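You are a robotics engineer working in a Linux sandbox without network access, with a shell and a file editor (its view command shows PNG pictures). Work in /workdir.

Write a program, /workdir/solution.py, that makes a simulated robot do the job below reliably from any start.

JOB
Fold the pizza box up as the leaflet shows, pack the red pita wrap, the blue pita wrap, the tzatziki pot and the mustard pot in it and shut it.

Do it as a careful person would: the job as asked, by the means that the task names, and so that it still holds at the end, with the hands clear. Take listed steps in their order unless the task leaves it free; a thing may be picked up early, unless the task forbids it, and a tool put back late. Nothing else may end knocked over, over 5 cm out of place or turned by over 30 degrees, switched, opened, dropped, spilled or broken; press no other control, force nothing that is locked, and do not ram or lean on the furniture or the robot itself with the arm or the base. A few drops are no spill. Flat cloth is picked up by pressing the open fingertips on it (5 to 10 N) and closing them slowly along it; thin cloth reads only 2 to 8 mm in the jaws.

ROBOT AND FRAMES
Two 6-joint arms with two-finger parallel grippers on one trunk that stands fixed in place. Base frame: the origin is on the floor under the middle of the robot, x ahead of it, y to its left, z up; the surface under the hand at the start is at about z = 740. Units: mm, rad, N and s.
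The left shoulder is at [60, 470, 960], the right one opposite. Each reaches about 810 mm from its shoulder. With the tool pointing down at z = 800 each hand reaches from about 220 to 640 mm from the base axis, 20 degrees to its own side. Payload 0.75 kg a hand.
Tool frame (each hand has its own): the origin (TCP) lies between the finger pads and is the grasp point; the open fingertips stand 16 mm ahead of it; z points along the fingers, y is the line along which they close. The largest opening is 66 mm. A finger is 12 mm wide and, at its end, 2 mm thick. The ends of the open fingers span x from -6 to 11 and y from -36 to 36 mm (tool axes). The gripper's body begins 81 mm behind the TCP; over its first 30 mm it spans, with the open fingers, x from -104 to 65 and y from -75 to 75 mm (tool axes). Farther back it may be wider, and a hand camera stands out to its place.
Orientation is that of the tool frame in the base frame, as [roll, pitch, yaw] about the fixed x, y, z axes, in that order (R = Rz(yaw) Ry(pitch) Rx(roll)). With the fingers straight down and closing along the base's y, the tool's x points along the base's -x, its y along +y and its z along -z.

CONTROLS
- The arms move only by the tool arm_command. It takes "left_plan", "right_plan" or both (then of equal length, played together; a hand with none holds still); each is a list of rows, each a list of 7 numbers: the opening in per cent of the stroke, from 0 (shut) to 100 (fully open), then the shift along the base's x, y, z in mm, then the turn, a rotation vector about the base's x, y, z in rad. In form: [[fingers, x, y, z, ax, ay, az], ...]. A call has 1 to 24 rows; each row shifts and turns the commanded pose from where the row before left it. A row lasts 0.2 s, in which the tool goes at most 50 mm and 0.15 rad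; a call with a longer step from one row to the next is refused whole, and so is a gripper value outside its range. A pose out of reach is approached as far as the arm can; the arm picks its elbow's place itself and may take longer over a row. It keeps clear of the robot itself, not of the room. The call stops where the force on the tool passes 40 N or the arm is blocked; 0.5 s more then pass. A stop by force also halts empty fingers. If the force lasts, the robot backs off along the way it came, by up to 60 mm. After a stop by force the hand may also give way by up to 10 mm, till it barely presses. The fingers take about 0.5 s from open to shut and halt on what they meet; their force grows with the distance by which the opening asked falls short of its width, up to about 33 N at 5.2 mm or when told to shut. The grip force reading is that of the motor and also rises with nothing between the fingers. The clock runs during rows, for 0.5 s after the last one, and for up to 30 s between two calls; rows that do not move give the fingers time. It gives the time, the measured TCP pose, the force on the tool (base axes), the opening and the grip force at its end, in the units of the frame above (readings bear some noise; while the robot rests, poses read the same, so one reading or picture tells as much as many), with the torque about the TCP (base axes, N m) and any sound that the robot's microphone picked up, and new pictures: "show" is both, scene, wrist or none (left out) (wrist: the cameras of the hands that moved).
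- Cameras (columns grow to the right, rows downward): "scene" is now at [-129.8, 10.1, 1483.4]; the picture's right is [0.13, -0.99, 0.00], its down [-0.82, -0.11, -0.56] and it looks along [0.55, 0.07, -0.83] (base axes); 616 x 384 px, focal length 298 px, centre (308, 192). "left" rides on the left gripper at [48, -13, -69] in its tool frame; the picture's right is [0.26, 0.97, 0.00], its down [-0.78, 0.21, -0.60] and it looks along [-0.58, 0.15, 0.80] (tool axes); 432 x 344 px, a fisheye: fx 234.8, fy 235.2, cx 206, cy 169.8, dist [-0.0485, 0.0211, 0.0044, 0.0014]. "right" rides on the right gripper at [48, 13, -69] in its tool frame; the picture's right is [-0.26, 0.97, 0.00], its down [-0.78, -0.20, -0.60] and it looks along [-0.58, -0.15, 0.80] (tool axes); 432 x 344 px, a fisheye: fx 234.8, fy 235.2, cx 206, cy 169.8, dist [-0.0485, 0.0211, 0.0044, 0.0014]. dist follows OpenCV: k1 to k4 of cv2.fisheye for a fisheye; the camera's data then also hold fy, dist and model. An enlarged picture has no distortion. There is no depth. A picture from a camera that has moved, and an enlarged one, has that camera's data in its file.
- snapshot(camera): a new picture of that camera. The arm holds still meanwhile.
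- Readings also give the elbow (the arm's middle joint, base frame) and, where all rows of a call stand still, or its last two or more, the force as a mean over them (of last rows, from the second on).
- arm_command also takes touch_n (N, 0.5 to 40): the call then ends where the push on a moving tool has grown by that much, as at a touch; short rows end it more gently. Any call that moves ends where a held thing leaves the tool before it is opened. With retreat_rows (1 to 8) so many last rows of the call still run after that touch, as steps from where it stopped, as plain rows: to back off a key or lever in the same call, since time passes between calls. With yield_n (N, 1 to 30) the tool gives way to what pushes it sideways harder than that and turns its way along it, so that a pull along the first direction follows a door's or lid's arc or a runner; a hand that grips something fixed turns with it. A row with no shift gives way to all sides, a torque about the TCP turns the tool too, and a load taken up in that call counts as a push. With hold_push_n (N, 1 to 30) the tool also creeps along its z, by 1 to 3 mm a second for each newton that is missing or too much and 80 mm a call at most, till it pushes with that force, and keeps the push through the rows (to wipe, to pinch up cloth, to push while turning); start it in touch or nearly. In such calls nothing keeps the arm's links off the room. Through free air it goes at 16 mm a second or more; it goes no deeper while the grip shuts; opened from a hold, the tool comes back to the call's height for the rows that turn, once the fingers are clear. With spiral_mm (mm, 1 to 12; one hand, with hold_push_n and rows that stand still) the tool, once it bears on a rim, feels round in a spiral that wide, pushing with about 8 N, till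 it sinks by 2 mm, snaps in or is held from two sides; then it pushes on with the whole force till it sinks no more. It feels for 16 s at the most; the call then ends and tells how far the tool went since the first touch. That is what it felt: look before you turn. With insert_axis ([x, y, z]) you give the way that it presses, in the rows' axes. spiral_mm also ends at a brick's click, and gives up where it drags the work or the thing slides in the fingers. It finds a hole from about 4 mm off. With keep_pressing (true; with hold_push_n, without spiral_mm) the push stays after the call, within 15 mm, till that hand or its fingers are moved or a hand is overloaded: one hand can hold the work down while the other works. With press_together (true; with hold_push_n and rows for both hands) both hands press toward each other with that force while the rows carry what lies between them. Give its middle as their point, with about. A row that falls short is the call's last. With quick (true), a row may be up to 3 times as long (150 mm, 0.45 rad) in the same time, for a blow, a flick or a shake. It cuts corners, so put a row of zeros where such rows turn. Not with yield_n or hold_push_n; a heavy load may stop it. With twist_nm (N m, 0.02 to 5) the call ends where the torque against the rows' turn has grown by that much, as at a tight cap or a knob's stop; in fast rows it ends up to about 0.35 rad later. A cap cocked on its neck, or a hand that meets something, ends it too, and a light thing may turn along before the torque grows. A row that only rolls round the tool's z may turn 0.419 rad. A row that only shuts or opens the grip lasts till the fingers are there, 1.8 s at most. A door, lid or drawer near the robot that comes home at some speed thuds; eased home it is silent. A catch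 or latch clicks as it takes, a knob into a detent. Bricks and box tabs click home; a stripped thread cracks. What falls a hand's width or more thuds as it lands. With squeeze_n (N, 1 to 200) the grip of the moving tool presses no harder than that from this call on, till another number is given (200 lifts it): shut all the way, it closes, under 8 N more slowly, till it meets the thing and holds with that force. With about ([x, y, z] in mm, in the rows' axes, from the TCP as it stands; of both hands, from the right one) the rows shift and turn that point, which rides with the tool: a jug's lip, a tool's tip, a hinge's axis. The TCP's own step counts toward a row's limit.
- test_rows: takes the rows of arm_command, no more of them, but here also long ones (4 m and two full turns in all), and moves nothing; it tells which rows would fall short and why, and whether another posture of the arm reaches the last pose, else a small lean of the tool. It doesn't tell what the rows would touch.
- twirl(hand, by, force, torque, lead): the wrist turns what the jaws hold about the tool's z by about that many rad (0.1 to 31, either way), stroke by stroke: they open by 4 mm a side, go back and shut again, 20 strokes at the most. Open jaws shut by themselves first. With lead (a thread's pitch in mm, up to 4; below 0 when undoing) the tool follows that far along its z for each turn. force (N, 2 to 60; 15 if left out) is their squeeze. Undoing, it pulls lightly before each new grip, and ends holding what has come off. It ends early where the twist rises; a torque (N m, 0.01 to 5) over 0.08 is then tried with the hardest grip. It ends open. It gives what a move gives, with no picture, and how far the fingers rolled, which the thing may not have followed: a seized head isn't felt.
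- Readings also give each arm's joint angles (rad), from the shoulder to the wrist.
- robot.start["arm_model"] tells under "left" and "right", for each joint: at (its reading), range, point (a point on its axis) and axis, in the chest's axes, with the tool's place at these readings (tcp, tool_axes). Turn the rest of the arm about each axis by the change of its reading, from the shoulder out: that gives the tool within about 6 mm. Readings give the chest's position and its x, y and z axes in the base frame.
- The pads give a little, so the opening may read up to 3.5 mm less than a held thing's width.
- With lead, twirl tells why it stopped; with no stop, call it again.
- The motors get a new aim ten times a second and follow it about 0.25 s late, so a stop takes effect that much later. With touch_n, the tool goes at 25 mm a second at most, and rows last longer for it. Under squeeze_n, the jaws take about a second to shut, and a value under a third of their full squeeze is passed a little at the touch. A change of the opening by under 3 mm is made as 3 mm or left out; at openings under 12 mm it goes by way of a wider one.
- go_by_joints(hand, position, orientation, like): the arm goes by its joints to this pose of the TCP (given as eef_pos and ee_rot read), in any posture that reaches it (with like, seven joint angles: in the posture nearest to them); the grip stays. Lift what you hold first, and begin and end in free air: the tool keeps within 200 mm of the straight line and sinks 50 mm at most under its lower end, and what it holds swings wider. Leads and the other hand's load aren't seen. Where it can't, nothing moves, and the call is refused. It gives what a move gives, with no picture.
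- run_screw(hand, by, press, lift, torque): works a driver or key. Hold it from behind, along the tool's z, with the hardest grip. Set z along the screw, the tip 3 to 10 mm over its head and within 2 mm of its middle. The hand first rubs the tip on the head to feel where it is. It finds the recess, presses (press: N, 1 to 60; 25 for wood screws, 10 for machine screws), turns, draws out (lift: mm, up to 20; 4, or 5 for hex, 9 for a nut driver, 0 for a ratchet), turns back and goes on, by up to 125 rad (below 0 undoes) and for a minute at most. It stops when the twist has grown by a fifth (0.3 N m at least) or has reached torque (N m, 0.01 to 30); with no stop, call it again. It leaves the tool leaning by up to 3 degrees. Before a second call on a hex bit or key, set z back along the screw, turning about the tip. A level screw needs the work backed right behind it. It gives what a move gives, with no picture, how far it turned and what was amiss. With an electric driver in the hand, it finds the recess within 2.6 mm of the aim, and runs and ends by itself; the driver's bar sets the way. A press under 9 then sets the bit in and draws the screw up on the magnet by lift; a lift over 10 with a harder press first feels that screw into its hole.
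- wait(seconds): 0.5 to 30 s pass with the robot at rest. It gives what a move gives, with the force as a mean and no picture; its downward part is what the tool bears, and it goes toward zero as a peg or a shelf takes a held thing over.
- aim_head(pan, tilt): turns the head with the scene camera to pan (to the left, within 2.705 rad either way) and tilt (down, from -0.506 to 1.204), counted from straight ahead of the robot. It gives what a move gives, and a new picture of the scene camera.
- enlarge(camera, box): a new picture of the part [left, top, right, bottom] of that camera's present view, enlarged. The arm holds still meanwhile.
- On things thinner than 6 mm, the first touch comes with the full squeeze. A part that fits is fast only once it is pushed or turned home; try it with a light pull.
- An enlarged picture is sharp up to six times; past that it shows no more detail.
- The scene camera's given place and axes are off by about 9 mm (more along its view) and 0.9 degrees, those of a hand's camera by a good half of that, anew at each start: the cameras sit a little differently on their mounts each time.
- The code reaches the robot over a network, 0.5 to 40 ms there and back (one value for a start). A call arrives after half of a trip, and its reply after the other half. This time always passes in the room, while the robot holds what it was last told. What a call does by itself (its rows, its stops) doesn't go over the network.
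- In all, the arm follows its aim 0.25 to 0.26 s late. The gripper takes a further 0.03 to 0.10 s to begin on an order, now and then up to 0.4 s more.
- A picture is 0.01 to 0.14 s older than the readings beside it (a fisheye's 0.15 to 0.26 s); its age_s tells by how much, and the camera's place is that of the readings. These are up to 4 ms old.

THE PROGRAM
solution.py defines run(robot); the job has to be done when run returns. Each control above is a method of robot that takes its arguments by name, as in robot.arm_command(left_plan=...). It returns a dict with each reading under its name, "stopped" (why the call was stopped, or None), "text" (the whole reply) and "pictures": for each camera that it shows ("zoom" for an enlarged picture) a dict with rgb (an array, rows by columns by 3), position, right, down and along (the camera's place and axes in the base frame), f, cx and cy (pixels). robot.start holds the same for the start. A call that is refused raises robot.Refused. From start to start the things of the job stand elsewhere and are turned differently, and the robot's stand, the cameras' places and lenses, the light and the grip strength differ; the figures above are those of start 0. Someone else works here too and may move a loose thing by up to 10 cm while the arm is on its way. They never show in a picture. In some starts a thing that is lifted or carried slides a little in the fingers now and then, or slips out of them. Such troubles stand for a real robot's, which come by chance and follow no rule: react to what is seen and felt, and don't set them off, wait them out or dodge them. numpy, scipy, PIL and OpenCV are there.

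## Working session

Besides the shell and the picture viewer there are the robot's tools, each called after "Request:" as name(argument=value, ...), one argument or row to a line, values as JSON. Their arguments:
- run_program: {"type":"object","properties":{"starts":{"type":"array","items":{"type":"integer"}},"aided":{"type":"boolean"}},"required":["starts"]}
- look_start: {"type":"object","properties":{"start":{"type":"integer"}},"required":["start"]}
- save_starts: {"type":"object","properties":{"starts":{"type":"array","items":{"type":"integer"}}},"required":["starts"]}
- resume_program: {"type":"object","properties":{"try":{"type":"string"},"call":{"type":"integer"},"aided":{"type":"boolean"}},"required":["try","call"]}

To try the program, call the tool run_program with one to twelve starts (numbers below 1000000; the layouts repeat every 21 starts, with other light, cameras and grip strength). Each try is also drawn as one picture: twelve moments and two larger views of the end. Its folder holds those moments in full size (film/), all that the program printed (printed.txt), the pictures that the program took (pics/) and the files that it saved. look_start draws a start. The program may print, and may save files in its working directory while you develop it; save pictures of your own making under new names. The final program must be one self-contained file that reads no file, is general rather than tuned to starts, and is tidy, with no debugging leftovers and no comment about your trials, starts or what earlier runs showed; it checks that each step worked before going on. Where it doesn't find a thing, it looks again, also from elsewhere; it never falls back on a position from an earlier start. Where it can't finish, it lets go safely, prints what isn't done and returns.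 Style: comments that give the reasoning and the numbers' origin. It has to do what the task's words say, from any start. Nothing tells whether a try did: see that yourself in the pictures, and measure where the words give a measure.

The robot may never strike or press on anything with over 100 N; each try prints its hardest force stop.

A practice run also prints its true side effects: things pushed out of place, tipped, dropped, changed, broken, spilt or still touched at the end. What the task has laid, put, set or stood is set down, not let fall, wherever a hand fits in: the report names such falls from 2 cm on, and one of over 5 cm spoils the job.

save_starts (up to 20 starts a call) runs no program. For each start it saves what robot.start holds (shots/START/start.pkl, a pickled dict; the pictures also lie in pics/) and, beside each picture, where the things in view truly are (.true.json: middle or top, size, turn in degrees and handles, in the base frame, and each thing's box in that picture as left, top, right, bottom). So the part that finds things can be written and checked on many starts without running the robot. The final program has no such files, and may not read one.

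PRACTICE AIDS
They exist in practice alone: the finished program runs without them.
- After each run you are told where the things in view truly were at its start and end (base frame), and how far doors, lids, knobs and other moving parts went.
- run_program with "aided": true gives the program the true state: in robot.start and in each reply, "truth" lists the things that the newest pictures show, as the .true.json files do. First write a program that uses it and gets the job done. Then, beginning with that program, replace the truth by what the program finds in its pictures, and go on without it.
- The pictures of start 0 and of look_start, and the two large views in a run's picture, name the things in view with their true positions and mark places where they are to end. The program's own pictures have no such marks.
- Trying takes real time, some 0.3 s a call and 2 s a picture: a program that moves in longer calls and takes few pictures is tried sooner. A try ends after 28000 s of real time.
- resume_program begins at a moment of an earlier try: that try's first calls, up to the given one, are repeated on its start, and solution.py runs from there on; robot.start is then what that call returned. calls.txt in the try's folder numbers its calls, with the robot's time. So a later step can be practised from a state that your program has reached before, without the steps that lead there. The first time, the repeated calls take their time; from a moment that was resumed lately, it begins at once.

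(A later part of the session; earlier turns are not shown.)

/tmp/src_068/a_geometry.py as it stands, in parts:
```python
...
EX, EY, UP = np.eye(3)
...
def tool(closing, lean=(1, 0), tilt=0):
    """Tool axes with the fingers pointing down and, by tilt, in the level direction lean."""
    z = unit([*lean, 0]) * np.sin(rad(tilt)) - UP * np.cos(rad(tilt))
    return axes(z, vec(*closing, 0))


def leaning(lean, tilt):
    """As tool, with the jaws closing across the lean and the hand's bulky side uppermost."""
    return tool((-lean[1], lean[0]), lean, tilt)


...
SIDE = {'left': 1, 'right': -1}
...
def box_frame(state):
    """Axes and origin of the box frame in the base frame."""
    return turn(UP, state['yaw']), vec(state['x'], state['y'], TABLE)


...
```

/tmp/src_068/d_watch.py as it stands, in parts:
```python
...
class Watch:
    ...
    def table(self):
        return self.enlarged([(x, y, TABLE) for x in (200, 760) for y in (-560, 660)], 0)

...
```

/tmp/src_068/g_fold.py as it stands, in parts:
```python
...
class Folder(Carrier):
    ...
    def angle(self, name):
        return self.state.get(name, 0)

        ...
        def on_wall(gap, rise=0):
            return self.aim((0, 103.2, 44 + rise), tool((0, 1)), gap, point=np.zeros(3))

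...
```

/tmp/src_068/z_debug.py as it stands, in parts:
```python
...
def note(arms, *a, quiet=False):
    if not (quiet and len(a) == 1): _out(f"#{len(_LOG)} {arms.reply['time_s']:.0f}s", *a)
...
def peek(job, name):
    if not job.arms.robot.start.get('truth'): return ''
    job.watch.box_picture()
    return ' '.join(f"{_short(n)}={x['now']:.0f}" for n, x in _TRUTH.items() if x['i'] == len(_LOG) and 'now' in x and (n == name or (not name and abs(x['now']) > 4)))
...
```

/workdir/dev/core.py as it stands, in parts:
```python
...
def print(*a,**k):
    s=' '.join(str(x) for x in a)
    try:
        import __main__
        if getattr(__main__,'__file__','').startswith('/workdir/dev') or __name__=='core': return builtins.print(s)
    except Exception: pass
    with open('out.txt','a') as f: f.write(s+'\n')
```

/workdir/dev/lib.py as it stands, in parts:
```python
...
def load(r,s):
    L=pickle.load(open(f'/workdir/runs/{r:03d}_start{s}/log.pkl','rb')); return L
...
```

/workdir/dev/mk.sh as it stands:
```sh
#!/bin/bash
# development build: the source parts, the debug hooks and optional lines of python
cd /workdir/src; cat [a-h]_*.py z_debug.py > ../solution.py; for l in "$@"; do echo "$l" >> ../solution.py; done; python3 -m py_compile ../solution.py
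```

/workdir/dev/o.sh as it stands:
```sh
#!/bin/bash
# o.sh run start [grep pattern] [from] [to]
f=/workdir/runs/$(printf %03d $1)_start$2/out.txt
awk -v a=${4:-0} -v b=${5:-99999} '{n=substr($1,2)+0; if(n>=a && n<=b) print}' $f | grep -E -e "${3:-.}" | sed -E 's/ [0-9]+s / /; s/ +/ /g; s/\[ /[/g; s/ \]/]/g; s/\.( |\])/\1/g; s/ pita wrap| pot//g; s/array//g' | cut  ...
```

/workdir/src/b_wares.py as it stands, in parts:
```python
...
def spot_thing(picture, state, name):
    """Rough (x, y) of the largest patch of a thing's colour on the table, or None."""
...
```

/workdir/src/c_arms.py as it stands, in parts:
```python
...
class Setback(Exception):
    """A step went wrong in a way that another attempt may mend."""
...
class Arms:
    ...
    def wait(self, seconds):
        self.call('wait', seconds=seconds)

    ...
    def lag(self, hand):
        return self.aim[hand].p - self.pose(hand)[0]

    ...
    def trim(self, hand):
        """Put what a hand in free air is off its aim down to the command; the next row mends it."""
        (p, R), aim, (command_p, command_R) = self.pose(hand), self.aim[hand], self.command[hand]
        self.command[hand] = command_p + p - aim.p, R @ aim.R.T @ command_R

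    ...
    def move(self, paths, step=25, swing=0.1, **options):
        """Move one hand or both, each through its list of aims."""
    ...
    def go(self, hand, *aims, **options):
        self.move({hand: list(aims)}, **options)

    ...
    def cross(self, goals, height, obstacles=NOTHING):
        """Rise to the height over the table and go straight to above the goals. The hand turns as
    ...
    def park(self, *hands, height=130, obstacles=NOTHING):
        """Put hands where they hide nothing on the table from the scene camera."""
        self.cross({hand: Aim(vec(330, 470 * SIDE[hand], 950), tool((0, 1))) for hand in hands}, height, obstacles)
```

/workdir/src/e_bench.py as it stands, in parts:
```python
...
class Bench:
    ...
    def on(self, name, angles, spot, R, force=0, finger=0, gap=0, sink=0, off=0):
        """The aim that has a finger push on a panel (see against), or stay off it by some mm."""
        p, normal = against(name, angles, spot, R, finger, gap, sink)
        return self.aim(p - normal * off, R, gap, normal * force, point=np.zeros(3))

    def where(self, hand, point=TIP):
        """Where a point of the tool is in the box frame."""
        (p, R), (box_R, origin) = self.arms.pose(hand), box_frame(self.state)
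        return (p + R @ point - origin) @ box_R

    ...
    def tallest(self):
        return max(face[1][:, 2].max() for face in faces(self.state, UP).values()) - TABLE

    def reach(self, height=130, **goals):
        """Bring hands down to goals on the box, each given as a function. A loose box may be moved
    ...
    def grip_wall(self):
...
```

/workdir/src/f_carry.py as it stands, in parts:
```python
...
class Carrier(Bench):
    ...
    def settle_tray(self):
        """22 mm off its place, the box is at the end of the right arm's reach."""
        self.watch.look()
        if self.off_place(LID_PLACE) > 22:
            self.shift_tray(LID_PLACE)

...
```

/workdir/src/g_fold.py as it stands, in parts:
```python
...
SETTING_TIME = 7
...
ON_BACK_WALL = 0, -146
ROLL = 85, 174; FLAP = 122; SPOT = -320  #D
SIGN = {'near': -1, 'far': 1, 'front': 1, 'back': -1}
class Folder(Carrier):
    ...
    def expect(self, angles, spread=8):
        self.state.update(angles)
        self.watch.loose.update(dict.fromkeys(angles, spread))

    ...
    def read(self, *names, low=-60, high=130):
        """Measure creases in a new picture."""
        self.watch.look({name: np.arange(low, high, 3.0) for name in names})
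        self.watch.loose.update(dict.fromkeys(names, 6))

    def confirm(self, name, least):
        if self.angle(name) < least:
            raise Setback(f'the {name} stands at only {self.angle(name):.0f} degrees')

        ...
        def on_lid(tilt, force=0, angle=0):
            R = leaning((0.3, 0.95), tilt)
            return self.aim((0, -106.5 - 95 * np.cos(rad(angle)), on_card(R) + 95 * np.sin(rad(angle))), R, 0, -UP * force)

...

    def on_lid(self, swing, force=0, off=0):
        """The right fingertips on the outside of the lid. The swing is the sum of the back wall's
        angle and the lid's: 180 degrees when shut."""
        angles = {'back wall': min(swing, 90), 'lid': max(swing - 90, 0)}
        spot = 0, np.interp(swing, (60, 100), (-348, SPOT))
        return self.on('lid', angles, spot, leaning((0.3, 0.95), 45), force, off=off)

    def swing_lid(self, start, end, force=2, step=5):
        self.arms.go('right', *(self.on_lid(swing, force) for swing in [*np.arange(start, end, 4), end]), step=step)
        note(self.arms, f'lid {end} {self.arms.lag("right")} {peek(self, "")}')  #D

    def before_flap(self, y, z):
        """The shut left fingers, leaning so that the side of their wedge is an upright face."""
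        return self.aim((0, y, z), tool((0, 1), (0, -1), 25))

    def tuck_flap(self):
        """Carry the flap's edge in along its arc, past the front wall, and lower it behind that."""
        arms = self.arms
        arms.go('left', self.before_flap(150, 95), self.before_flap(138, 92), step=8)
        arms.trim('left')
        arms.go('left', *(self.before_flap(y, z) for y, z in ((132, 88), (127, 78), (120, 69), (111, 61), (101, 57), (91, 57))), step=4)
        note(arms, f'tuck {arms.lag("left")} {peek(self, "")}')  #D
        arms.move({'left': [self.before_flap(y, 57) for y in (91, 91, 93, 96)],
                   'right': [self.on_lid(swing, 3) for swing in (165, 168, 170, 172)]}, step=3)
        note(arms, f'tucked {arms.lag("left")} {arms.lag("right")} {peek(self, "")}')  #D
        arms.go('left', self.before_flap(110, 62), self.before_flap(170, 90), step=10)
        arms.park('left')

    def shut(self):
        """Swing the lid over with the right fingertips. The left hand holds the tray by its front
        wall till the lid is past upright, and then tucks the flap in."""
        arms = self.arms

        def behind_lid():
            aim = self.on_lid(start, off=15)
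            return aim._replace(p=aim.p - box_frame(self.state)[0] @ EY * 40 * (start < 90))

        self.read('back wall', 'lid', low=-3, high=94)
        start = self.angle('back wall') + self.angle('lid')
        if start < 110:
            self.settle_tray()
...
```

Request:
resume_program(
  try="070_start16",
  call=1005,
  aided=true,
)

```text
start 16: the program ran to its end; ended at 1745 s after 42 calls; force stops 0; side effects: none; picture: runs/071_start16/film.png
truly, at the start (base frame, mm): pizza box middle [381.0, 103.0, 741.0], turned -164.0 degrees; red pita wrap middle [288.0, 561.0, 757.0], turned -142.0 degrees; pizza box inside top [381.0, 101.0, 743.0], turned -164.0 degrees; blue pita wrap middle [472.0, -403.0, 757.0], turned 158.0 degrees; tzatziki pot middle [270.0, 373.0, 756.0], turned -76.0 degrees; mustard pot middle [293.0, -365.0, 756.0], turned -3.0 degrees; pizza box right back ear middle [296.0, -58.0, 741.0], turned to 0.0 degrees (shut 90.0, open 0.0); pizza box right lid wing middle [342.0, -180.0, 741.0], turned to 0.0 degrees (shut 90.0, open 0.0); pizza box left front ear middle [465.0, 265.0, 741.0], turned to -0.0 degrees (shut 90.0, open 0.0); pizza box back wall middle [418.0, -23.0, 741.0], turned to -0.0 degrees (shut 90.0, open 0.0); pizza box lid middle [453.0, -144.0, 741.0], turned to 0.0 degrees (shut 90.0, open 0.0); pizza box inner wall middle [329.0, 282.0, 741.0], turned to 0.0 degrees (shut 90.0, open 0.0); pizza box wall top middle [337.0, 256.0, 741.0], turned to 0.0 degrees (shut 90.0, open 0.0); pizza box front wall middle [344.0, 229.0, 741.0], turned to -0.0 degrees (shut 90.0, open 0.0); pizza box right side middle [260.0, 68.0, 741.0], turned to 0.0 degrees (shut 90.0, open 0.0); pizza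 box left side middle [502.0, 138.0, 741.0], turned to 0.0 degrees (shut 90.0, open 0.0)
truly, at the end (base frame, mm): pizza box middle [412.0, 76.0, 741.0], turned -179.0 degrees; pizza box inside top [412.0, 75.0, 743.0], turned -179.0 degrees; blue pita wrap middle [361.0, 70.0, 760.0], turned 1.0 degrees; mustard pot middle [413.0, 32.0, 759.0], turned -127.0 degrees; pizza box wall top middle [410.0, 180.0, 791.0], turned to 82.2 degrees (shut 90.0, open 0.0); pizza box front wall middle [410.0, 183.0, 766.0], turned to 89.5 degrees (shut 90.0, open 0.0); pizza box inner wall middle [410.0, 176.0, 767.0], turned to 96.8 degrees (shut 90.0, open 0.0); pizza box lid flap middle [410.0, 171.0, 764.0], turned to 85.5 degrees (shut 90.0, open 0.0); pizza box right side middle [310.0, 74.0, 766.0], turned to 89.6 degrees (shut 90.0, open 0.0); pizza box right lid wing middle [319.0, 70.0, 768.0], turned to 102.0 degrees (shut 90.0, open 0.0); pizza box lid middle [412.0, 69.0, 787.0], turned to 94.2 degrees (shut 90.0, open 0.0)
truly, parts that move: pizza box right back ear turns from 90 (shut) to 0 (open) degrees: 0 at the start, 0 to 85.8 on the way, 85.8 at the end; pizza box right lid wing turns from 90 (shut) to 0 (open) degrees: 0 at the start, 0 to 172 on the way, 102 at the end; pizza box left front ear turns from 90 (shut) to 0 (open) degrees: -0 at the start, -0 to -0 on the way, -0 at the end; pizza box back wall turns from 90 (shut) to 0 (open) degrees: -0 at the start, -0 to 91.5 on the way, 87.6 at the end; pizza box lid turns from 90 (shut) to 0 (open) degrees: 0 at the start, -2 to 94.3 on the way, 94.2 at the end; pizza box inner wall turns from 90 (shut) to 0 (open) degrees: 0 at the start, 0 to 97.1 on the way, 96.8 at the end; pizza box wall top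 turns from 90 (shut) to 0 (open) degrees: 0 at the start, 0 to 84.6 on the way, 82.2 at the end; pizza box front wall turns from 90 (shut) to 0 (open) degrees: -0 at the start, -0 to 90.6 on the way, 89.5 at the end
```

```bash
cd /workdir && bash dev/o.sh 71 16
```

```text
#1005 == shut the lid
#1006 look! [413.9 81.7 0.6] q=0.77 [1.9 3.7 -0.4] Bwall=23 lid=0/-2
#1007 look [414.2 81.3 0.6] q=0.74 [2.2 3.3 -0.4]
#1009 look [414.3 80.7 0.3] q=0.77 [2.3 2.7 -0.7]
#1013 wall grip 8.4
#1014 look [414.5 79 0.2] q=0.73 [2.5 2 -0.8]
#1022 lid 120 [-0.6 2.5 0.6] Lflap=73 Nwing=102 Wtop=83 Fwall=90 lid=29 Iwall=97 Fwing=102 Nside=89 Fside=89 Bwall=90
#1026 lid 162 [0.1 3.2 3.9] Lflap=73 Nwing=102 Wtop=82 Fwall=90 lid=74 Iwall=97 Fwing=102 Nside=89 Fside=89 Bwall=90
#1029 tuck [-0.8 -1.2 1.1] Lflap=101 Nwing=102 Wtop=82 Fwall=90 lid=78 Iwall=97 Fwing=102 Nside=89 Fside=89 Bwall=87
#1031 tucked [-3.1 -0.8 1.2] [-0.9 3.2 3.8] Lflap=94 Nwing=102 Wtop=82 Fwall=90 lid=88 Iwall=97 Fwing=102 Nside=89 Fside=89 Bwall=87
#1035 lid 176 [-0.5 2.6 3.1] Lflap=88 Nwing=102 Wtop=82 Fwall=90 lid=91 Iwall=97 Fwing=102 Nside=89 Fside=89 Bwall=87
#1037 lid 180 [-0.8 1.8 0.2] Lflap=86 Nwing=102 Wtop=82 Fwall=90 lid=94 Iwall=97 Fwing=102 Nside=89 Fside=89 Bwall=88
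#1039 lid pressed [0.5 54.9 54.3] Lflap=86 Nwing=102 Wtop=82 Fwall=90 lid=94 Iwall=97 Fwing=102 Nside=90 Fside=90 Bwall=88
#1042 released Lflap=86 Nwing=102 Wtop=82 Fwall=90 lid=94 Iwall=97 Fwing=102 Nside=90 Fside=90 Bwall=88
#1045 look! [415.3 80.6 1.5] q=0.74 [3.3 4.6 0.5] lid=96/94 Lflap=70/86
#1045 END Lflap=86 Nwing=102 Wtop=82 Fwall=90 lid=94 Iwall=97 Nside=90
#1047 Lflap=86 Nwing=102 Wtop=82 Fwall=90 lid=94 Iwall=97 Nside=90
```

View /workdir/runs/071_start16/film.png

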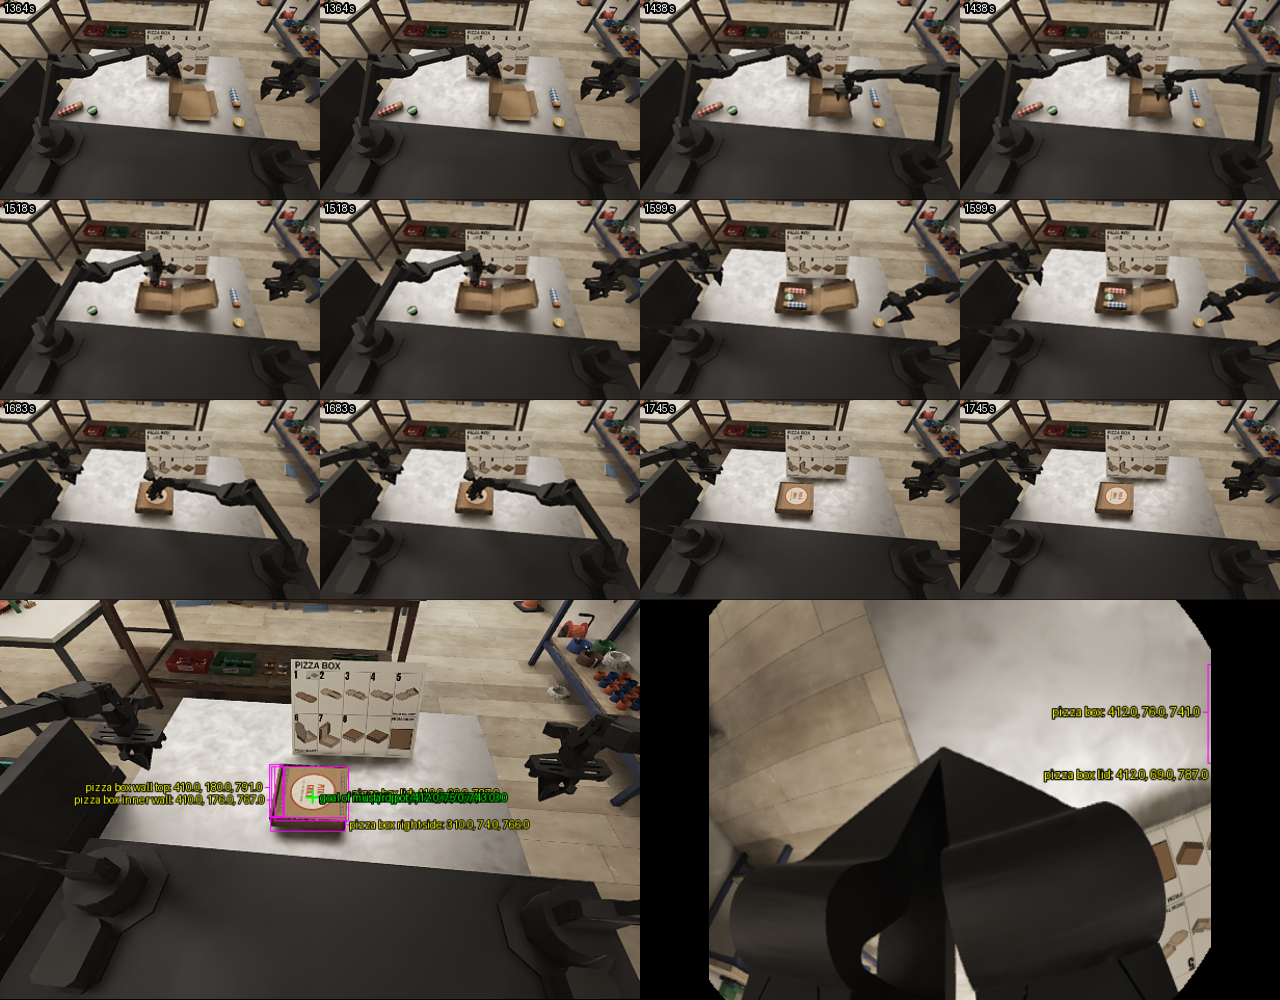

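```bash
cd /workdir && cat src/b_vision.py src/b_wares.py; cat dev/qm.py dev/see.py
```

```text
# ------------------------------------------------------------------------------ seeing
#
# All that is estimated lives in one dictionary, the state: the box's x, y and yaw, the angle
# of each crease, the error of each camera's mount and the offset of each joint's reading.

MOUNT = {camera: [(camera, 'mount', i) for i in range(6)] for camera in ('scene', *SIDE)}
OFFSET = {hand: [(hand, 'joint', i) for i in range(6)] for hand in SIDE}
CARD_COLOUR = vec(0.77, 0.64, 0.49)     # of the card, with the white table as 1


def values(state, keys):
    return vec([state.get(key, 0.0) for key in keys])


def sample(image, uv):
    return map_coordinates(image, [uv[..., 1], uv[..., 0]], order=1, mode='nearest')


class Picture:
    """A picture with its camera's model."""

    def __init__(self, camera, data, reply=None):
        self.camera, self.data = camera, data
        self.position = vec(data['position'])
        self.axes = vec(data['right'], data['down'], data['along']).T
        self.size = vec(data['rgb'].shape[1::-1])
        if camera in SIDE:
            p, R = read_pose(reply, camera)
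            self.joints = inverse(camera, p, R)
            self.position, self.axes = R.T @ (self.position - p), R.T @ self.axes

    def pose(self, state):
        """Place and axes of the camera, corrected by the state."""
        p, R = self.position, self.axes
        if self.camera in SIDE:
            tcp, hand = forward(self.camera, self.joints + values(state, OFFSET[self.camera]))
            p, R = tcp + hand @ p, hand @ R
        error = values(state, MOUNT[self.camera])
        return p + R @ error[:3], R @ rot(error[3:])

    def project(self, points, pose):
        c, d = self.data, (points - pose[0]) @ pose[1]
        if c.get('model') == 'fisheye':
            r = np.hypot(d[..., 0], d[..., 1]) + 1e-9
            angle = np.minimum(np.arctan2(r, d[..., 2]), 1.7)
            scale = angle * np.polyval([*c['dist'][::-1], 1], angle ** 2) / r
        else:
            scale = 1 / d[..., 2]
        return d[..., :2] * scale[..., None] * (c['f'], c.get('fy', c['f'])) + (c['cx'], c['cy'])

    def shows(self, uv, margin=4):
        return ((uv > margin) & (uv < self.size - 1 - margin)).all(-1)

    def colours_at(self, points, state):
        uv = self.project(points, self.pose(state))
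        u, v = uv[self.shows(uv)].astype(int).T
        return self.data['rgb'][v, u].astype(float)

    def balance(self, white):
        """Work out what the fits go by, given this camera's colour of the table."""
        self.rgb = cv2.GaussianBlur(self.data['rgb'] / white, (0, 0), 0.7).astype(np.float32)
        r, g, b = np.moveaxis(self.rgb, 2, 0)
        light = self.rgb.mean(2)
        # Red less blue blurs linearly, so it places edges. Its share of the light tells card from
        # table; in the shade both are browner, from the light that the card throws back.
        self.brown = (r - b) / (CARD_COLOUR[0] - CARD_COLOUR[2])
        share = (r - b) / (r + b + 0.03)
        self.card = np.clip(0.5 + (share - np.interp(light, (0.15, 0.4), (0.225, 0.145))) / 0.07, 0, 1)
        # Nothing can be said of what lies behind the robot. It is as black as a deep shadow,
        # but reaches into the picture from outside.
        black = (light < 0.13) | ((light < 0.27) & (share < 0.15))
        black = cv2.morphologyEx(black.astype(np.uint8), cv2.MORPH_OPEN, np.ones((4, 4)))
        _, parts = cv2.connectedComponents(np.pad(cv2.dilate(black, np.ones((7, 7))), 1, constant_values=1))
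        self.hidden = (parts[1:-1, 1:-1] == parts[0, 0]).astype(np.float32)
        # The flutes make a cut edge look dashed, also in front of other card.
        log = np.log(light + 0.05)
        self.dashes = cv2.GaussianBlur(np.abs(log - cv2.medianBlur(log, 5)), (0, 0), 1)
        return self


def panel_frames(state, names=PANELS):
    R0, t0 = box_frame(state)
    return {name: (R0 @ R, R0 @ t + t0) for name in names for R, t in [placed(name, state)]}


def faces(state, eye):
    """For each panel, the rim of the face that is turned to the eye: flat, and in the base frame."""
    found = {}
    for name, (R, t) in panel_frames(state).items():
        flat = RIMS[name][0] + UP * CARD * ((eye - t) @ R[:, 2] > CARD / 2)
        found[name] = flat, flat @ R.T + t, R
    return found


def filled(polygons, size):
    mask = np.zeros((int(size[1]), int(size[0])), np.uint8)
    for polygon in polygons:
        cv2.fillPoly(mask, [np.round(np.clip(polygon, -2000, 3000) * 16).astype(np.int32)], 1, shift=4)
    return mask


def silhouette(picture, state):
    pose = picture.pose(state)
    return filled([picture.project(face[1], pose) for face in faces(state, pose[0]).values()], picture.size)


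def match_edges(picture, state, reach):
    """Look across the box's expected outline, up to reach pixels, for the edge of the card.
    Gives (panel, flat points, pixels found, their normals) per panel, and the number sought."""
    pose = picture.pose(state)
    mask = silhouette(picture, state).astype(np.float32)
    steps = np.arange(-reach - 2, reach + 2.1, 0.5)
    matches, sought = [], 0
    for name, (flat, points, R) in faces(state, pose[0]).items():
        uv = picture.project(points, pose)
        along = picture.project(points + RIMS[name][1] @ R.T, pose) - uv
        normal = np.c_[along[:, 1], -along[:, 0]] / (norm(along, axis=1)[:, None] + 1e-9)
        normal *= np.sign((pose[0] - points[0]) @ R[:, 2])
        keep = RIMS[name][2] & picture.shows(uv) & (sample(picture.hidden, uv) == 0)
        keep &= (sample(mask, uv + 2.5 * normal) == 0) & (sample(mask, uv + 5 * normal) == 0)
        if not keep.any():
            continue
        flat, uv, normal = flat[keep], uv[keep], normal[keep]
        line = uv[:, None] + steps[:, None] * normal[:, None]
        brown = sample(picture.brown, line)
        drop = np.zeros_like(brown)
        drop[:, 3:-3] = brown[:, :-6] - brown[:, 6:]
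        drop[(sample(picture.hidden, line) > 0) | (sample(picture.card, line + 4.5 * normal[:, None]) > 0.7)] = 0
        best = np.clip((drop * (1 - 0.4 * (steps / reach) ** 2)).argmax(1), 1, len(steps) - 2)
        a, b, c = (drop[np.arange(len(best)), best + k] for k in (-1, 0, 1))
        offset = steps[best] + 0.5 * np.clip(0.5 * (a - c) / (a - 2 * b + c - 1e-9), -1, 1)
        good = (b > 0.15) & (a > 0) & (c > 0)
        matches.append((name, flat[good], (uv + offset[:, None] * normal)[good], normal[good]))
        sought += len(uv)
    return matches, sought


def misfit(picture, matches, state, frames):
    """How many pixels each matched point of the outline lies off the edge found for it. High
    points count less, as the cameras are calibrated on the table's top."""
    if not matches:
        return np.zeros(0)
    points = np.vstack([flat @ frames[name][0].T + frames[name][1] for name, flat, _, _ in matches])
    found, normal = (np.vstack([match[k] for match in matches]) for k in (2, 3))
    return ((picture.project(points, picture.pose(state)) - found) * normal).sum(1) / np.hypot(1, (points[:, 2] - TABLE) / 60)


def fit(pictures, state, spread, reaches):
    """Adjust the entries of the state that spread names, each within about that much, till the
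    box's outline lies on its edges in the pictures. The search narrows through reaches.
    Gives the new state and, per picture, the share of the outline in view that fits."""
    keys, sigma = list(spread), vec(list(spread.values()))
    start, x = values(state, keys), np.zeros(len(spread))

    def at(x):
        return {**state, **dict(zip(keys, start + sigma * x))}

    def misfits(x):
        trial = at(x)
        frames = panel_frames(trial)
        return [misfit(picture, matches, trial, frames) for picture, (matches, _) in zip(pictures, matched)]

    for reach in reaches:
        matched = [match_edges(picture, at(x), reach) for picture in pictures]
        r = np.concatenate(misfits(x))
        J = np.stack([np.concatenate(misfits(x + 1e-3 * e)) - r for e in np.eye(len(x))], 1) / 1e-3
        noise, step = max(0.5, reach / 5), np.zeros(len(x))
        for _ in range(6):
            # Cauchy weights drop false matches; about six neighbours share one error.
            weight = 1 / (noise ** 2 + (r + J @ step) ** 2) / 6
            step = -np.linalg.solve(J.T @ (J * weight[:, None]) + np.eye(len(x)), J.T @ (weight * r) + x)
        x += step
    return at(x), [(np.abs(r) < 1.5).sum() / max(sought, 20) for r, (_, sought) in zip(misfits(x), matched)]


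def crease_angle(picture, state, name, candidates):
    """Of the candidate angles for a crease, the one that best explains the picture."""
    evidence = (2 * picture.card - 1) * (1 - picture.hidden)
    dashes = np.minimum(picture.dashes, 0.12) * (1 - picture.hidden)
    pose, panel = picture.pose(state), PANELS.get(name)

    def score(angle):
        trial = {**state, name: angle}
        total = (evidence * silhouette(picture, trial)).sum()
        if panel:
            R, t = panel_frames(trial, [name])[name]
            cut = RIMS[name][0][(RIMS[name][0] - panel.hinge) @ panel.out > 8] + UP * CARD / 2
            total += 150 * sample(dashes, picture.project(cut @ R.T + t, pose)).sum()
        return total

    return float(max(candidates, key=score))


# The table's top as a map of MAP_STEP mm a cell, rows along x and columns along y.
MAP_CORNER, MAP_STEP, MAP_SIZE = vec(90, -660), 3.0, (460, 240)


def table_map(picture, image, state, height=0):
    y, x = np.meshgrid(*(np.arange(n) for n in MAP_SIZE))
    cells = np.dstack([MAP_CORNER + MAP_STEP * np.dstack([x, y]), np.full(x.shape, TABLE + height)])
    uv = picture.project(cells, picture.pose(state)).astype(np.float32)
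    return cv2.remap(image, uv[..., 0], uv[..., 1], cv2.INTER_LINEAR)


def search_box(picture, state, yaws):
    """Find the box, folded as the state says, anywhere on the table: card within its outline
    and none in a band around it."""
    evidence = table_map(picture, (2 * picture.card - 1) * (1 - picture.hidden), state)
    evidence = cv2.copyMakeBorder(evidence, *[160] * 4, cv2.BORDER_CONSTANT)
    eye, best = picture.pose(state)[0], (-np.inf,)
    for yaw in yaws:
        trial = {**state, 'yaw': yaw}
        shadows = [eye + (p - eye) * ((TABLE - eye[2]) / (p[:, 2:] - eye[2])) for _, p, _ in faces(trial, eye).values()]
        shape = filled([(p[:, 1::-1] - (state['y'], state['x'])) / MAP_STEP + 160 for p in shadows], (321, 321))
        template = 2.0 * shape - cv2.dilate(shape, np.ones((15, 15)))
        _, score, _, cell = cv2.minMaxLoc(cv2.matchTemplate(np.float32(evidence), np.float32(template), cv2.TM_CCORR))
        best = max(best, (score, *(MAP_CORNER + MAP_STEP * vec(cell[::-1])), yaw))
    return {**state, **dict(zip(('x', 'y', 'yaw'), best[1:]))}


def table_white(picture, state):
    """The colour of the white table, which fills most of its place in the picture."""
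    grid = vec([(x, y, TABLE) for x in range(260, 640, 10) for y in range(-450, 560, 10)])
    colours = picture.colours_at(grid, state)
    blue = colours[:, 2]
    return np.median(colours[blue > np.percentile(blue, 65)], 0)


def hand_white(pictures, state):
    """A hand camera's colour of the table, from that of the card, which fills most of its view."""
    R, origin = box_frame(state)
    grid = vec([(x, y, CARD) for x in range(-90, 91, 10) for y in range(-330, 170, 10)]) @ R.T + origin
    colours = np.vstack([picture.colours_at(grid, state) for picture in pictures])
    return np.median(colours[colours[:, 0] > np.percentile(colours[:, 0], 45)], 0) / CARD_COLOUR


def calibrate(scene, views, state):
    """Fit the mounts of all cameras and the offsets of all joints to pictures of the flat blank.
    The spreads are the errors that the robot's description gives."""
    spread = {'x': 20, 'y': 20, 'yaw': 2}
    spread.update(zip(MOUNT['scene'], [8] * 3 + [rad(0.8)] * 3))
    for hand in SIDE:
        spread.update(zip(MOUNT[hand], [4] * 3 + [rad(0.4)] * 3))
        spread.update(zip(OFFSET[hand], rad(vec(0.8, 0.8, 0.8, 2.5, 2, 2))))
    return fit(scene + views, state, spread, (45, 45, 35, 25, 16, 10, 6, 4, 3, 3))


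# ------------------------------------------------------------------------------ wraps and pots

def hoops(sizes):
    """Points round a thing: for each (height, half width, half height), an ellipse about z."""
    a = np.linspace(0, 2 * np.pi, 24, endpoint=False)
    return np.vstack([np.c_[u * np.cos(a), v * np.sin(a), h + 0 * a] for h, u, v in sizes])


# The coloured part of each kind of thing, about the middle of its underside. A wrap is
# 136 x 44 x 34 and lies along x, where 28 mm of bread stick out of its paper; a pot tapers
# from its lid, 55 across and 32 high.
WRAP = hoops([(-68, 8, 6), (-58, 18, 14), (25, 22, 17), (39, 22, 17)])[:, [2, 0, 1]] + UP * 17
WRAP = WRAP[(WRAP[:, 0] < 39) | (WRAP[:, 2] > 12)]      # the bread hides the rest of the paper's rim
POT = hoops([(0, 20, 20), (28, 27.5, 27.5), (32, 27.5, 27.5)])
BREAD = vec(54, 0, 25)

# Each thing's shape, and a test of its colour on how much red outweighs green and green blue.
Thing = namedtuple('Thing', 'shape colour')
THINGS = {
    'red pita wrap': Thing(WRAP, lambda rg, gb: (rg > 0.19) & (gb < 0.1)),
    'blue pita wrap': Thing(WRAP, lambda rg, gb: (rg + gb < -0.085) & (gb < -0.03)),
    'tzatziki pot': Thing(POT, lambda rg, gb: (rg < -0.08) & (gb > 0.03)),
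    'mustard pot': Thing(POT, lambda rg, gb: (gb - rg > 0.085) & (rg > -0.02) & (rg < 0.5 * gb))}


def put_at(points, place):
    """Points of a thing that stands on the table at place = (x, y, yaw), in the base frame."""
    return points @ turn(UP, place[2]).T + (place[0], place[1], TABLE)


def hues(picture):
    r, g, b = np.moveaxis(picture.rgb, 2, 0) + 0.02
    return (r - g) / (r + g), (g - b) / (g + b)


def spot_thing(picture, state, name):
    """Rough (x, y) of the largest patch of a thing's colour on the table, or None."""
    coloured = THINGS[name].colour(*hues(picture)) & (picture.rgb.max(2) > 0.12)
    patch = table_map(picture, coloured.astype(np.float32), state, 24) > 0.5
    x, y = (MAP_CORNER + MAP_STEP * np.dstack(np.indices(patch.shape))).transpose(2, 0, 1)
    patch &= (x > 170) & (x < 790) & (y > -620) & (y < 690)     # as far as the hands reach
    # The closing joins the squares of a wrap's paper.
    count, labels = cv2.connectedComponents(cv2.morphologyEx(patch.astype(np.uint8), cv2.MORPH_CLOSE, np.ones((5, 5))))
    areas = np.bincount(labels[patch], minlength=count + 1) * MAP_STEP ** 2
    if areas.max() < 400:
        return None
    largest = labels == areas.argmax()
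    return vec(x[largest].mean(), y[largest].mean())


def fit_thing(picture, state, name, near):
    """Place of a thing that stands about at near: where its shape reaches as far in every
    direction of the picture as its colour does. Also gives the share of directions that fit."""
    shape, pose = THINGS[name].shape, picture.pose(state)
    middle = vec(*near[:2], TABLE + 20)
    scale = norm(picture.project(middle + pose[1][:, 0], pose) - picture.project(middle, pose))    # pixels a mm
    rg, gb = hues(picture)
    coloured = (THINGS[name].colour(rg, gb) & (picture.rgb.max(2) > 0.1)).astype(np.uint8)
    coloured = cv2.morphologyEx(coloured, cv2.MORPH_OPEN, np.ones((3, 3)))
    _, labels = cv2.connectedComponents(cv2.dilate(coloured, np.ones((int(3 * scale) + 1,) * 2)))
    around = filled([picture.project(hoops([(0, 45, 45)]) + middle, pose)], picture.size)
    votes = np.bincount(labels[(around & coloured) > 0], minlength=1)
    if votes.max() < 200 * scale ** 2:
        return None, 0
    compass = hoops([(0, 1, 1)])[:, :2].T
    seen = (np.argwhere((labels == votes.argmax()) & (coloured > 0))[:, ::-1] @ compass).max(0)

    def errors(place):
        return ((picture.project(put_at(shape, place), pose) @ compass).max(0) - seen) / scale

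    def cost(result):
        # Of the two ways round that a wrap may lie, the right one has brown bread at its end.
        bread = sample(rg + gb, picture.project(put_at(BREAD[None], result.x), pose))[0]
        return result.cost - 150 * np.clip(bread, 0, 0.3)

    tries = [least_squares(errors, (*near[:2], yaw), loss='soft_l1', f_scale=2, diff_step=1e-3, max_nfev=30)
             for yaw in (range(15, 360, 45) if shape is WRAP else [15])]
    best = min(tries, key=cost)
    return best.x, (np.abs(best.fun) < 4).mean()


def to_cells(points):
    """Column and row in the table's map."""
    return ((points[:, :2] - MAP_CORNER) / MAP_STEP)[:, ::-1]


def distances(mask):
    """For each cell of a map, how many mm it lies inside the mask."""
    return cv2.distanceTransform(np.pad(mask.astype(np.uint8), 1), cv2.DIST_L2, 5)[1:-1, 1:-1] * MAP_STEP


def least(table, name, place):
    """The least value of a map under a thing."""
    return sample(table, to_cells(put_at(whole(name), place))).min()


def table_top(picture, state):
    """Map of the table: the hull of what is neither coloured nor dark."""
    bare = (np.abs(sum(hues(picture))) < 0.06) & (picture.rgb.mean(2) > 0.3)
    bare = cv2.morphologyEx(table_map(picture, bare.astype(np.uint8), state), cv2.MORPH_OPEN, np.ones((15, 15)))
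    return filled([cv2.convexHull(cv2.findNonZero(bare))[:, 0]], MAP_SIZE)
"""qm.py run start:call[:k=v,...] ... : which outline points fit after a refit with all angles loose"""
exec(open('/workdir/dev/lib.py').read())
r=int(sys.argv[1]); ims=[]
for a in sys.argv[2:]:
    s,n,*o=a.split(':'); s=int(s); n=int(n); L=load(r,s)
    while 'zoom' not in (L[n-1]['r'].get('pictures') or {}): n-=1
    P,st,T=pic_at(r,s,n,L)
    for k in ('far wing','near wing','lid flap'):
        t=next((x['now'] for e in L[n-1::-1] for x in e['r'].get('truth') or [] if tname(x['name'])==k),None)
        if t is not None: st[k]=t
    sp={'x':8,'y':8,'yaw':2,'far wing':4,'near wing':4,'lid flap':4}
    sp.update({'tipped':4} if st.get('tipped') else {'back wall':6,'lid':4})
    st,(q,)=fit([P],st,sp,(16,10,6,4,3,3))
    print(s,n,f'q={q:.2f}',{short(k):round(st[k]) for k in sp},{short(k):round(v['now']) for k,v in T.items() if k in sp or k=='back wall'})
    im=P.data['rgb'].copy(); pose=P.pose(st); mask=silhouette(P,st).astype(np.float32)
    for name,(flat,points,R) in faces(st,pose[0]).items():
        uv=P.project(points,pose); along=P.project(points+RIMS[name][1]@R.T,pose)-uv
        normal=np.c_[along[:,1],-along[:,0]]/(norm(along,axis=1)[:,None]+1e-9); normal*=np.sign((pose[0]-points[0])@R[:,2])
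        keep=RIMS[name][2]&P.shows(uv)&(sample(P.hidden,uv)==0)&(sample(mask,uv+2.5*normal)==0)&(sample(mask,uv+5*normal)==0)
        for u in uv[keep]: cv2.circle(im,tuple(np.round(u).astype(int)),1,(255,0,0),-1)
    m,so=match_edges(P,st,3); res=misfit(P,m,st,panel_frames(st)); found=np.vstack([x[2] for x in m])
    for u,e in zip(found,res): cv2.circle(im,tuple(np.round(u).astype(int)),1,(0,255,0) if abs(e)<1.5 else (255,255,0),-1)
    ims.append(im)
montage(ims,2)
"""see.py run start call... : zoom pictures of these calls with the outline of the state that followed"""
exec(open('/workdir/dev/lib.py').read())
r,s=map(int,sys.argv[1:3]); L=pickle.load(open(f'/workdir/runs/{r:03d}_start{s}/log.pkl','rb')); ims=[]
for a in sys.argv[3:]:
    n=int(a.rstrip('r')); e=L[n-1]; k,d=next(iter(e['r']['pictures'].items())); st=L[min(n,len(L)-1)]['state']
    P=Picture('scene' if k in('zoom','scene') else k,d,next(x['r'] for x in L[n-1::-1] if x and 'left_eef_pos' in x['r']))
    ims.append(d['rgb'] if a.endswith('r') else overlay(P,st))
montage(ims,2 if len(ims)>1 else 1)
```

```bash
cd /workdir && bash dev/o.sh 70 16 . 1020 | head -40; python3 dev/see.py 70 16 $(python3 - <<'E'
import pickle
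L=pickle.load(open('/workdir/runs/070_start16/log.pkl','rb'))
z=[i+1 for i,e in enumerate(L) if e and i>1040 and 'zoom' in (e['r'].get('pictures') or {})]
print(*[f'{n}r' for n in z[-4:]])
E
)
```

```text
#1022 lid 120 [-1.6 2.7 -0.4] Fwall=90 Wtop=83 Iwall=97 FFear=90 NFear=90 Fside=89 Fwing=102 lid=29 Lflap=73 Nwing=102
#1027 lid 163 [-1.1 1.7 3.2] Fwall=90 Wtop=82 Iwall=97 FFear=90 NFear=90 Fside=89 Fwing=102 lid=74 Lflap=59 Nwing=102
#1030 landed ('left', ([3.7, 0.4, 1.8]))
#1032 tuck [-4.7 -1 -1.9] Fwall=90 Wtop=82 Iwall=97 FFear=90 NFear=90 Fside=89 Fwing=102 lid=80 Lflap=75 Nwing=102
#1034 tucked [-5.7 1 -14.7] [-4 1.1 -9] Fwall=89 Wtop=82 Iwall=97 FFear=90 NFear=90 Fside=89 Fwing=102 lid=83 Lflap=73 Nwing=102
#1038 lid 174 [-1.8 1.4 -0.2] Fwall=90 Wtop=82 Iwall=97 FFear=90 NFear=90 Fside=89 Fwing=102 lid=86 Lflap=53 Nwing=102
#1040 lid 180 [-3.2 -0.3 -10.1] Fwall=90 Wtop=82 Iwall=97 FFear=90 NFear=90 Fside=89 Fwing=102 lid=88 Lflap=25 Nwing=102
#1042 lid pressed [3.4 75.5 63.5] Fwall=90 Wtop=82 Iwall=97 FFear=90 NFear=90 Fside=89 Fwing=102 lid=89 Lflap=9 Nwing=102
#1047 look! [414.4 78.8 0.4] q=0.51 [1.4 6.8 -0.6] lid=90
```

View /workdir/v/a.png

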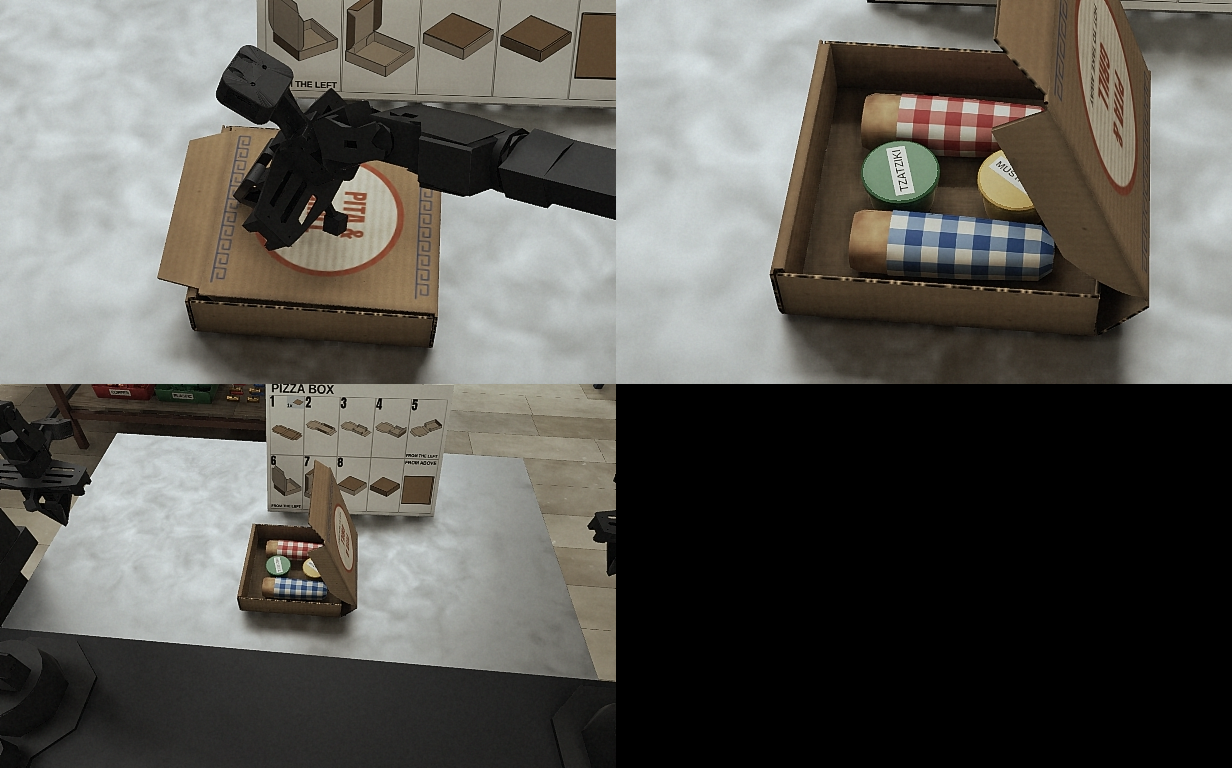

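```bash
cd /workdir && python3 - <<'E'
f='/workdir/src/g_fold.py'
src=open(f).read()
i=src.index("    def on_lid(self, swing, force=0, off=0):")
new='''    def on_lid(self, swing, force=0, off=0):
        """The right fingertips on the outside of the lid, far enough from its end to leave the left
        hand room. The swing is the back wall's angle plus the lid's: 180 degrees when shut."""
        angles = {'back wall': min(swing, 90), 'lid': max(swing - 90, 0)}
        spot = 0, np.interp(swing, (60, 100), (-348, -320))
        return self.on('lid', angles, spot, leaning((0.3, 0.95), 45), force, off=off)

    def swing_lid(self, start, end, force=2, step=5):
        self.arms.go('right', *(self.on_lid(swing, force) for swing in [*np.arange(start, end, 4), end]), step=step)
        note(self.arms, f'lid {end} {self.arms.lag("right")} {peek(self, "")}')  #D

    def before_flap(self, y, z):
        """The shut left fingers, leaning so that the side of their wedge is an upright face."""
        return self.aim((0, y, z), tool((0, 1), (0, -1), 25))

    def tuck_flap(self):
        """Carry the flap's edge in along its arc, over the front wall, and lower it behind that. The
        fingertip ends 5 mm above the wall and 7 mm inside it."""
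        arms, arc = self.arms, ((135, 100), (131, 86), (124, 74), (114, 64), (102, 58), (91, 57))
        arms.cross({'left': self.before_flap(160, 104)}, 70)
        arms.go('left', self.before_flap(144, 104), step=4)
        arms.trim('left')
        arms.go('left', *(self.before_flap(y, z) for y, z in arc), step=4)
        note(arms, f'tuck {arms.lag("left")} {peek(self, "")}')  #D
        arms.move({'left': [self.before_flap(y, 57) for y in (91, 91, 91, 93, 96)],
                   'right': [self.on_lid(swing, 3) for swing in (162, 165, 168, 170, 172)]}, step=3)
        note(arms, f'tucked {arms.lag("left")} {arms.lag("right")} {peek(self, "")}')  #D
        arms.go('left', self.before_flap(110, 62), self.before_flap(170, 90), step=10)
        arms.park('left')

    def shut(self):
        """Swing the lid over with the right fingertips. The left hand holds the tray by its front
        wall till the lid is past upright, and then tucks the flap in."""
        arms = self.arms

        def behind_lid():
            aim = self.on_lid(start, off=15)
            return aim._replace(p=aim.p - box_frame(self.state)[0] @ EY * 40)

        self.read('back wall', 'lid', low=-3, high=94)
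        start = min(self.angle('back wall') + self.angle('lid'), 159)
        if start < 100:
            self.settle_tray()
            self.grip_wall()
        self.reach(self.tallest() + 45, right=behind_lid)
        arms.go('right', self.on_lid(start, off=15), step=8)
        # Here the lid springs back to, should it get loose from now on.
        self.expect({'back wall': 60, 'lid': 56})
        if start < 100:
            self.swing_lid(start, 120, 1, 10)
            # The hand leaves low and outwards, since the flap now hangs over it.
            arms.go('left', *[self.on_wall(30)] * 3, self.on_wall(30, 38), self.before_flap(160, 70), step=10, squeeze_n=200)
            start = 120
        self.held_at = 'right'
        self.swing_lid(start, 159)
        if SKIP and SKIP.pop(): arms.park('left'); self.swing_lid(159, 172)  #D
        else:  #D
         self.tuck_flap()
        self.swing_lid(172, 179, step=4)
        # A flap that stays outside holds the lid 10 mm up, and would be flattened by more.
        if arms.lag('right')[2] > -4:
            arms.go('right', *[self.on_lid(180, 6)] * 4)
            arms.wait(SETTING_TIME)
        note(arms, f'lid pressed {self.where("right")} {peek(self, "")}')  #D
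        arms.go('right', *(self.on_lid(swing) for swing in range(180, 99, -10)), step=8)
        self.held_at = None
        arms.park(*SIDE, height=260)
        arms.wait(10)
        if spot_thing(self.watch.table(), self.state, 'tzatziki pot') is not None:
            raise Setback('the lid does not stay down')
        self.expect({'back wall': 88, 'lid': 92}, 2)
        self.read('lid', low=30, high=96)
        angles(arms, 'END')  #D
        self.confirm('lid', 84)
'''
src=src[:i]+new
src=src.replace("ROLL = 85, 174; FLAP = 122; SPOT = -320  #D","ROLL = 85, 174; FLAP = 122; SKIP = []  #D")
open(f,'w').write(src)
E
bash dev/mk.sh "RESUME=('070_start16',1005); SKIP=[1]"
```

```text
(no output)
```

Request:
resume_program(
  try="070_start16",
  call=1005,
  aided=true,
)

```text
start 16: the program ran to its end; ended at 1764 s after 71 calls; force stops 0; side effects: none; picture: runs/072_start16/film.png
truly, at the start (base frame, mm): pizza box middle [381.0, 103.0, 741.0], turned -164.0 degrees; red pita wrap middle [288.0, 561.0, 757.0], turned -142.0 degrees; pizza box inside top [381.0, 101.0, 743.0], turned -164.0 degrees; blue pita wrap middle [472.0, -403.0, 757.0], turned 158.0 degrees; tzatziki pot middle [270.0, 373.0, 756.0], turned -76.0 degrees; mustard pot middle [293.0, -365.0, 756.0], turned -3.0 degrees; pizza box right back ear middle [296.0, -58.0, 741.0], turned to 0.0 degrees (shut 90.0, open 0.0); pizza box right lid wing middle [342.0, -180.0, 741.0], turned to 0.0 degrees (shut 90.0, open 0.0); pizza box left front ear middle [465.0, 265.0, 741.0], turned to -0.0 degrees (shut 90.0, open 0.0); pizza box back wall middle [418.0, -23.0, 741.0], turned to -0.0 degrees (shut 90.0, open 0.0); pizza box lid middle [453.0, -144.0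, 741.0], turned to 0.0 degrees (shut 90.0, open 0.0); pizza box inner wall middle [329.0, 282.0, 741.0], turned to 0.0 degrees (shut 90.0, open 0.0); pizza box wall top middle [337.0, 256.0, 741.0], turned to 0.0 degrees (shut 90.0, open 0.0); pizza box front wall middle [344.0, 229.0, 741.0], turned to -0.0 degrees (shut 90.0, open 0.0); pizza box right side middle [260.0, 68.0, 741.0], turned to 0.0 degrees (shut 90.0, open 0.0); pizza box left side middle [502.0, 138.0, 741.0], turned to 0.0 degrees (shut 90.0, open 0.0)
truly, at the end (base frame, mm): pizza box middle [428.0, 134.0, 741.0], turned -175.0 degrees; red pita wrap middle [483.0, 140.0, 760.0], turned 4.0 degrees; pizza box inside top [428.0, 132.0, 743.0], turned -175.0 degrees; blue pita wrap middle [378.0, 126.0, 760.0], turned 4.0 degrees; tzatziki pot middle [426.0, 174.0, 759.0], turned 21.0 degrees; mustard pot middle [432.0, 89.0, 759.0], turned -124.0 degrees; pizza box wall top middle [419.0, 237.0, 791.0], turned to 81.5 degrees (shut 90.0, open 0.0); pizza box front wall middle [419.0, 240.0, 766.0], turned to 89.5 degrees (shut 90.0, open 0.0); pizza box inner wall middle [419.0, 233.0, 767.0], turned to 97.6 degrees (shut 90.0, open 0.0); pizza box right side middle [327.0, 126.0, 766.0], turned to 91.6 degrees (shut 90.0, open 0.0); pizza box lid flap middle [432.0, 76.0, 979.0], turned to 63.6 degrees (shut 90.0, open 0.0); pizza box left side middle [528.0, 142.0, 766.0], turned to 91.6 degrees (shut 90.0, open 0.0); pizza box right lid wing middle [342.0, 39.0, 876.0], turned to 102.3 degrees (shut 90.0, open 0.0)
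truly, parts that move: pizza box right back ear turns from 90 (shut) to 0 (open) degrees: 0 at the start, 0 to 116.8 on the way, 88.4 at the end; pizza box right lid wing turns from 90 (shut) to 0 (open) degrees: 0 at the start, 0 to 154.9 on the way, 102.3 at the end; pizza box left front ear turns from 90 (shut) to 0 (open) degrees: -0 at the start, -0 to -0 on the way, -0 at the end; pizza box back wall turns from 90 (shut) to 0 (open) degrees: -0 at the start, -0 to 90.5 on the way, 53.2 at the end; pizza box lid turns from 90 (shut) to 0 (open) degrees: 0 at the start, -2 to 87.5 on the way, 53.4 at the end; pizza box inner wall turns from 90 (shut) to 0 (open) degrees: 0 at the start, 0 to 97.6 on the way, 97.6 at the end; pizza box wall top turns from 90 (shut) to 0 (open) degrees: 0 at the start, 0 to 83.1 on the way, 81.5 at the end; pizza box front wall turns from 90 (shut) to 0 (open) degrees: -0 at the start, -0 to 89.7 on the way, 89.5 at the end
shut the lid: the lid does not stay down
shut the lid: the box is not to be seen as expected
shut the lid: the box is not to be seen as expected
shut the lid: the box is not to be seen as expected
Not done: shut the lid
```

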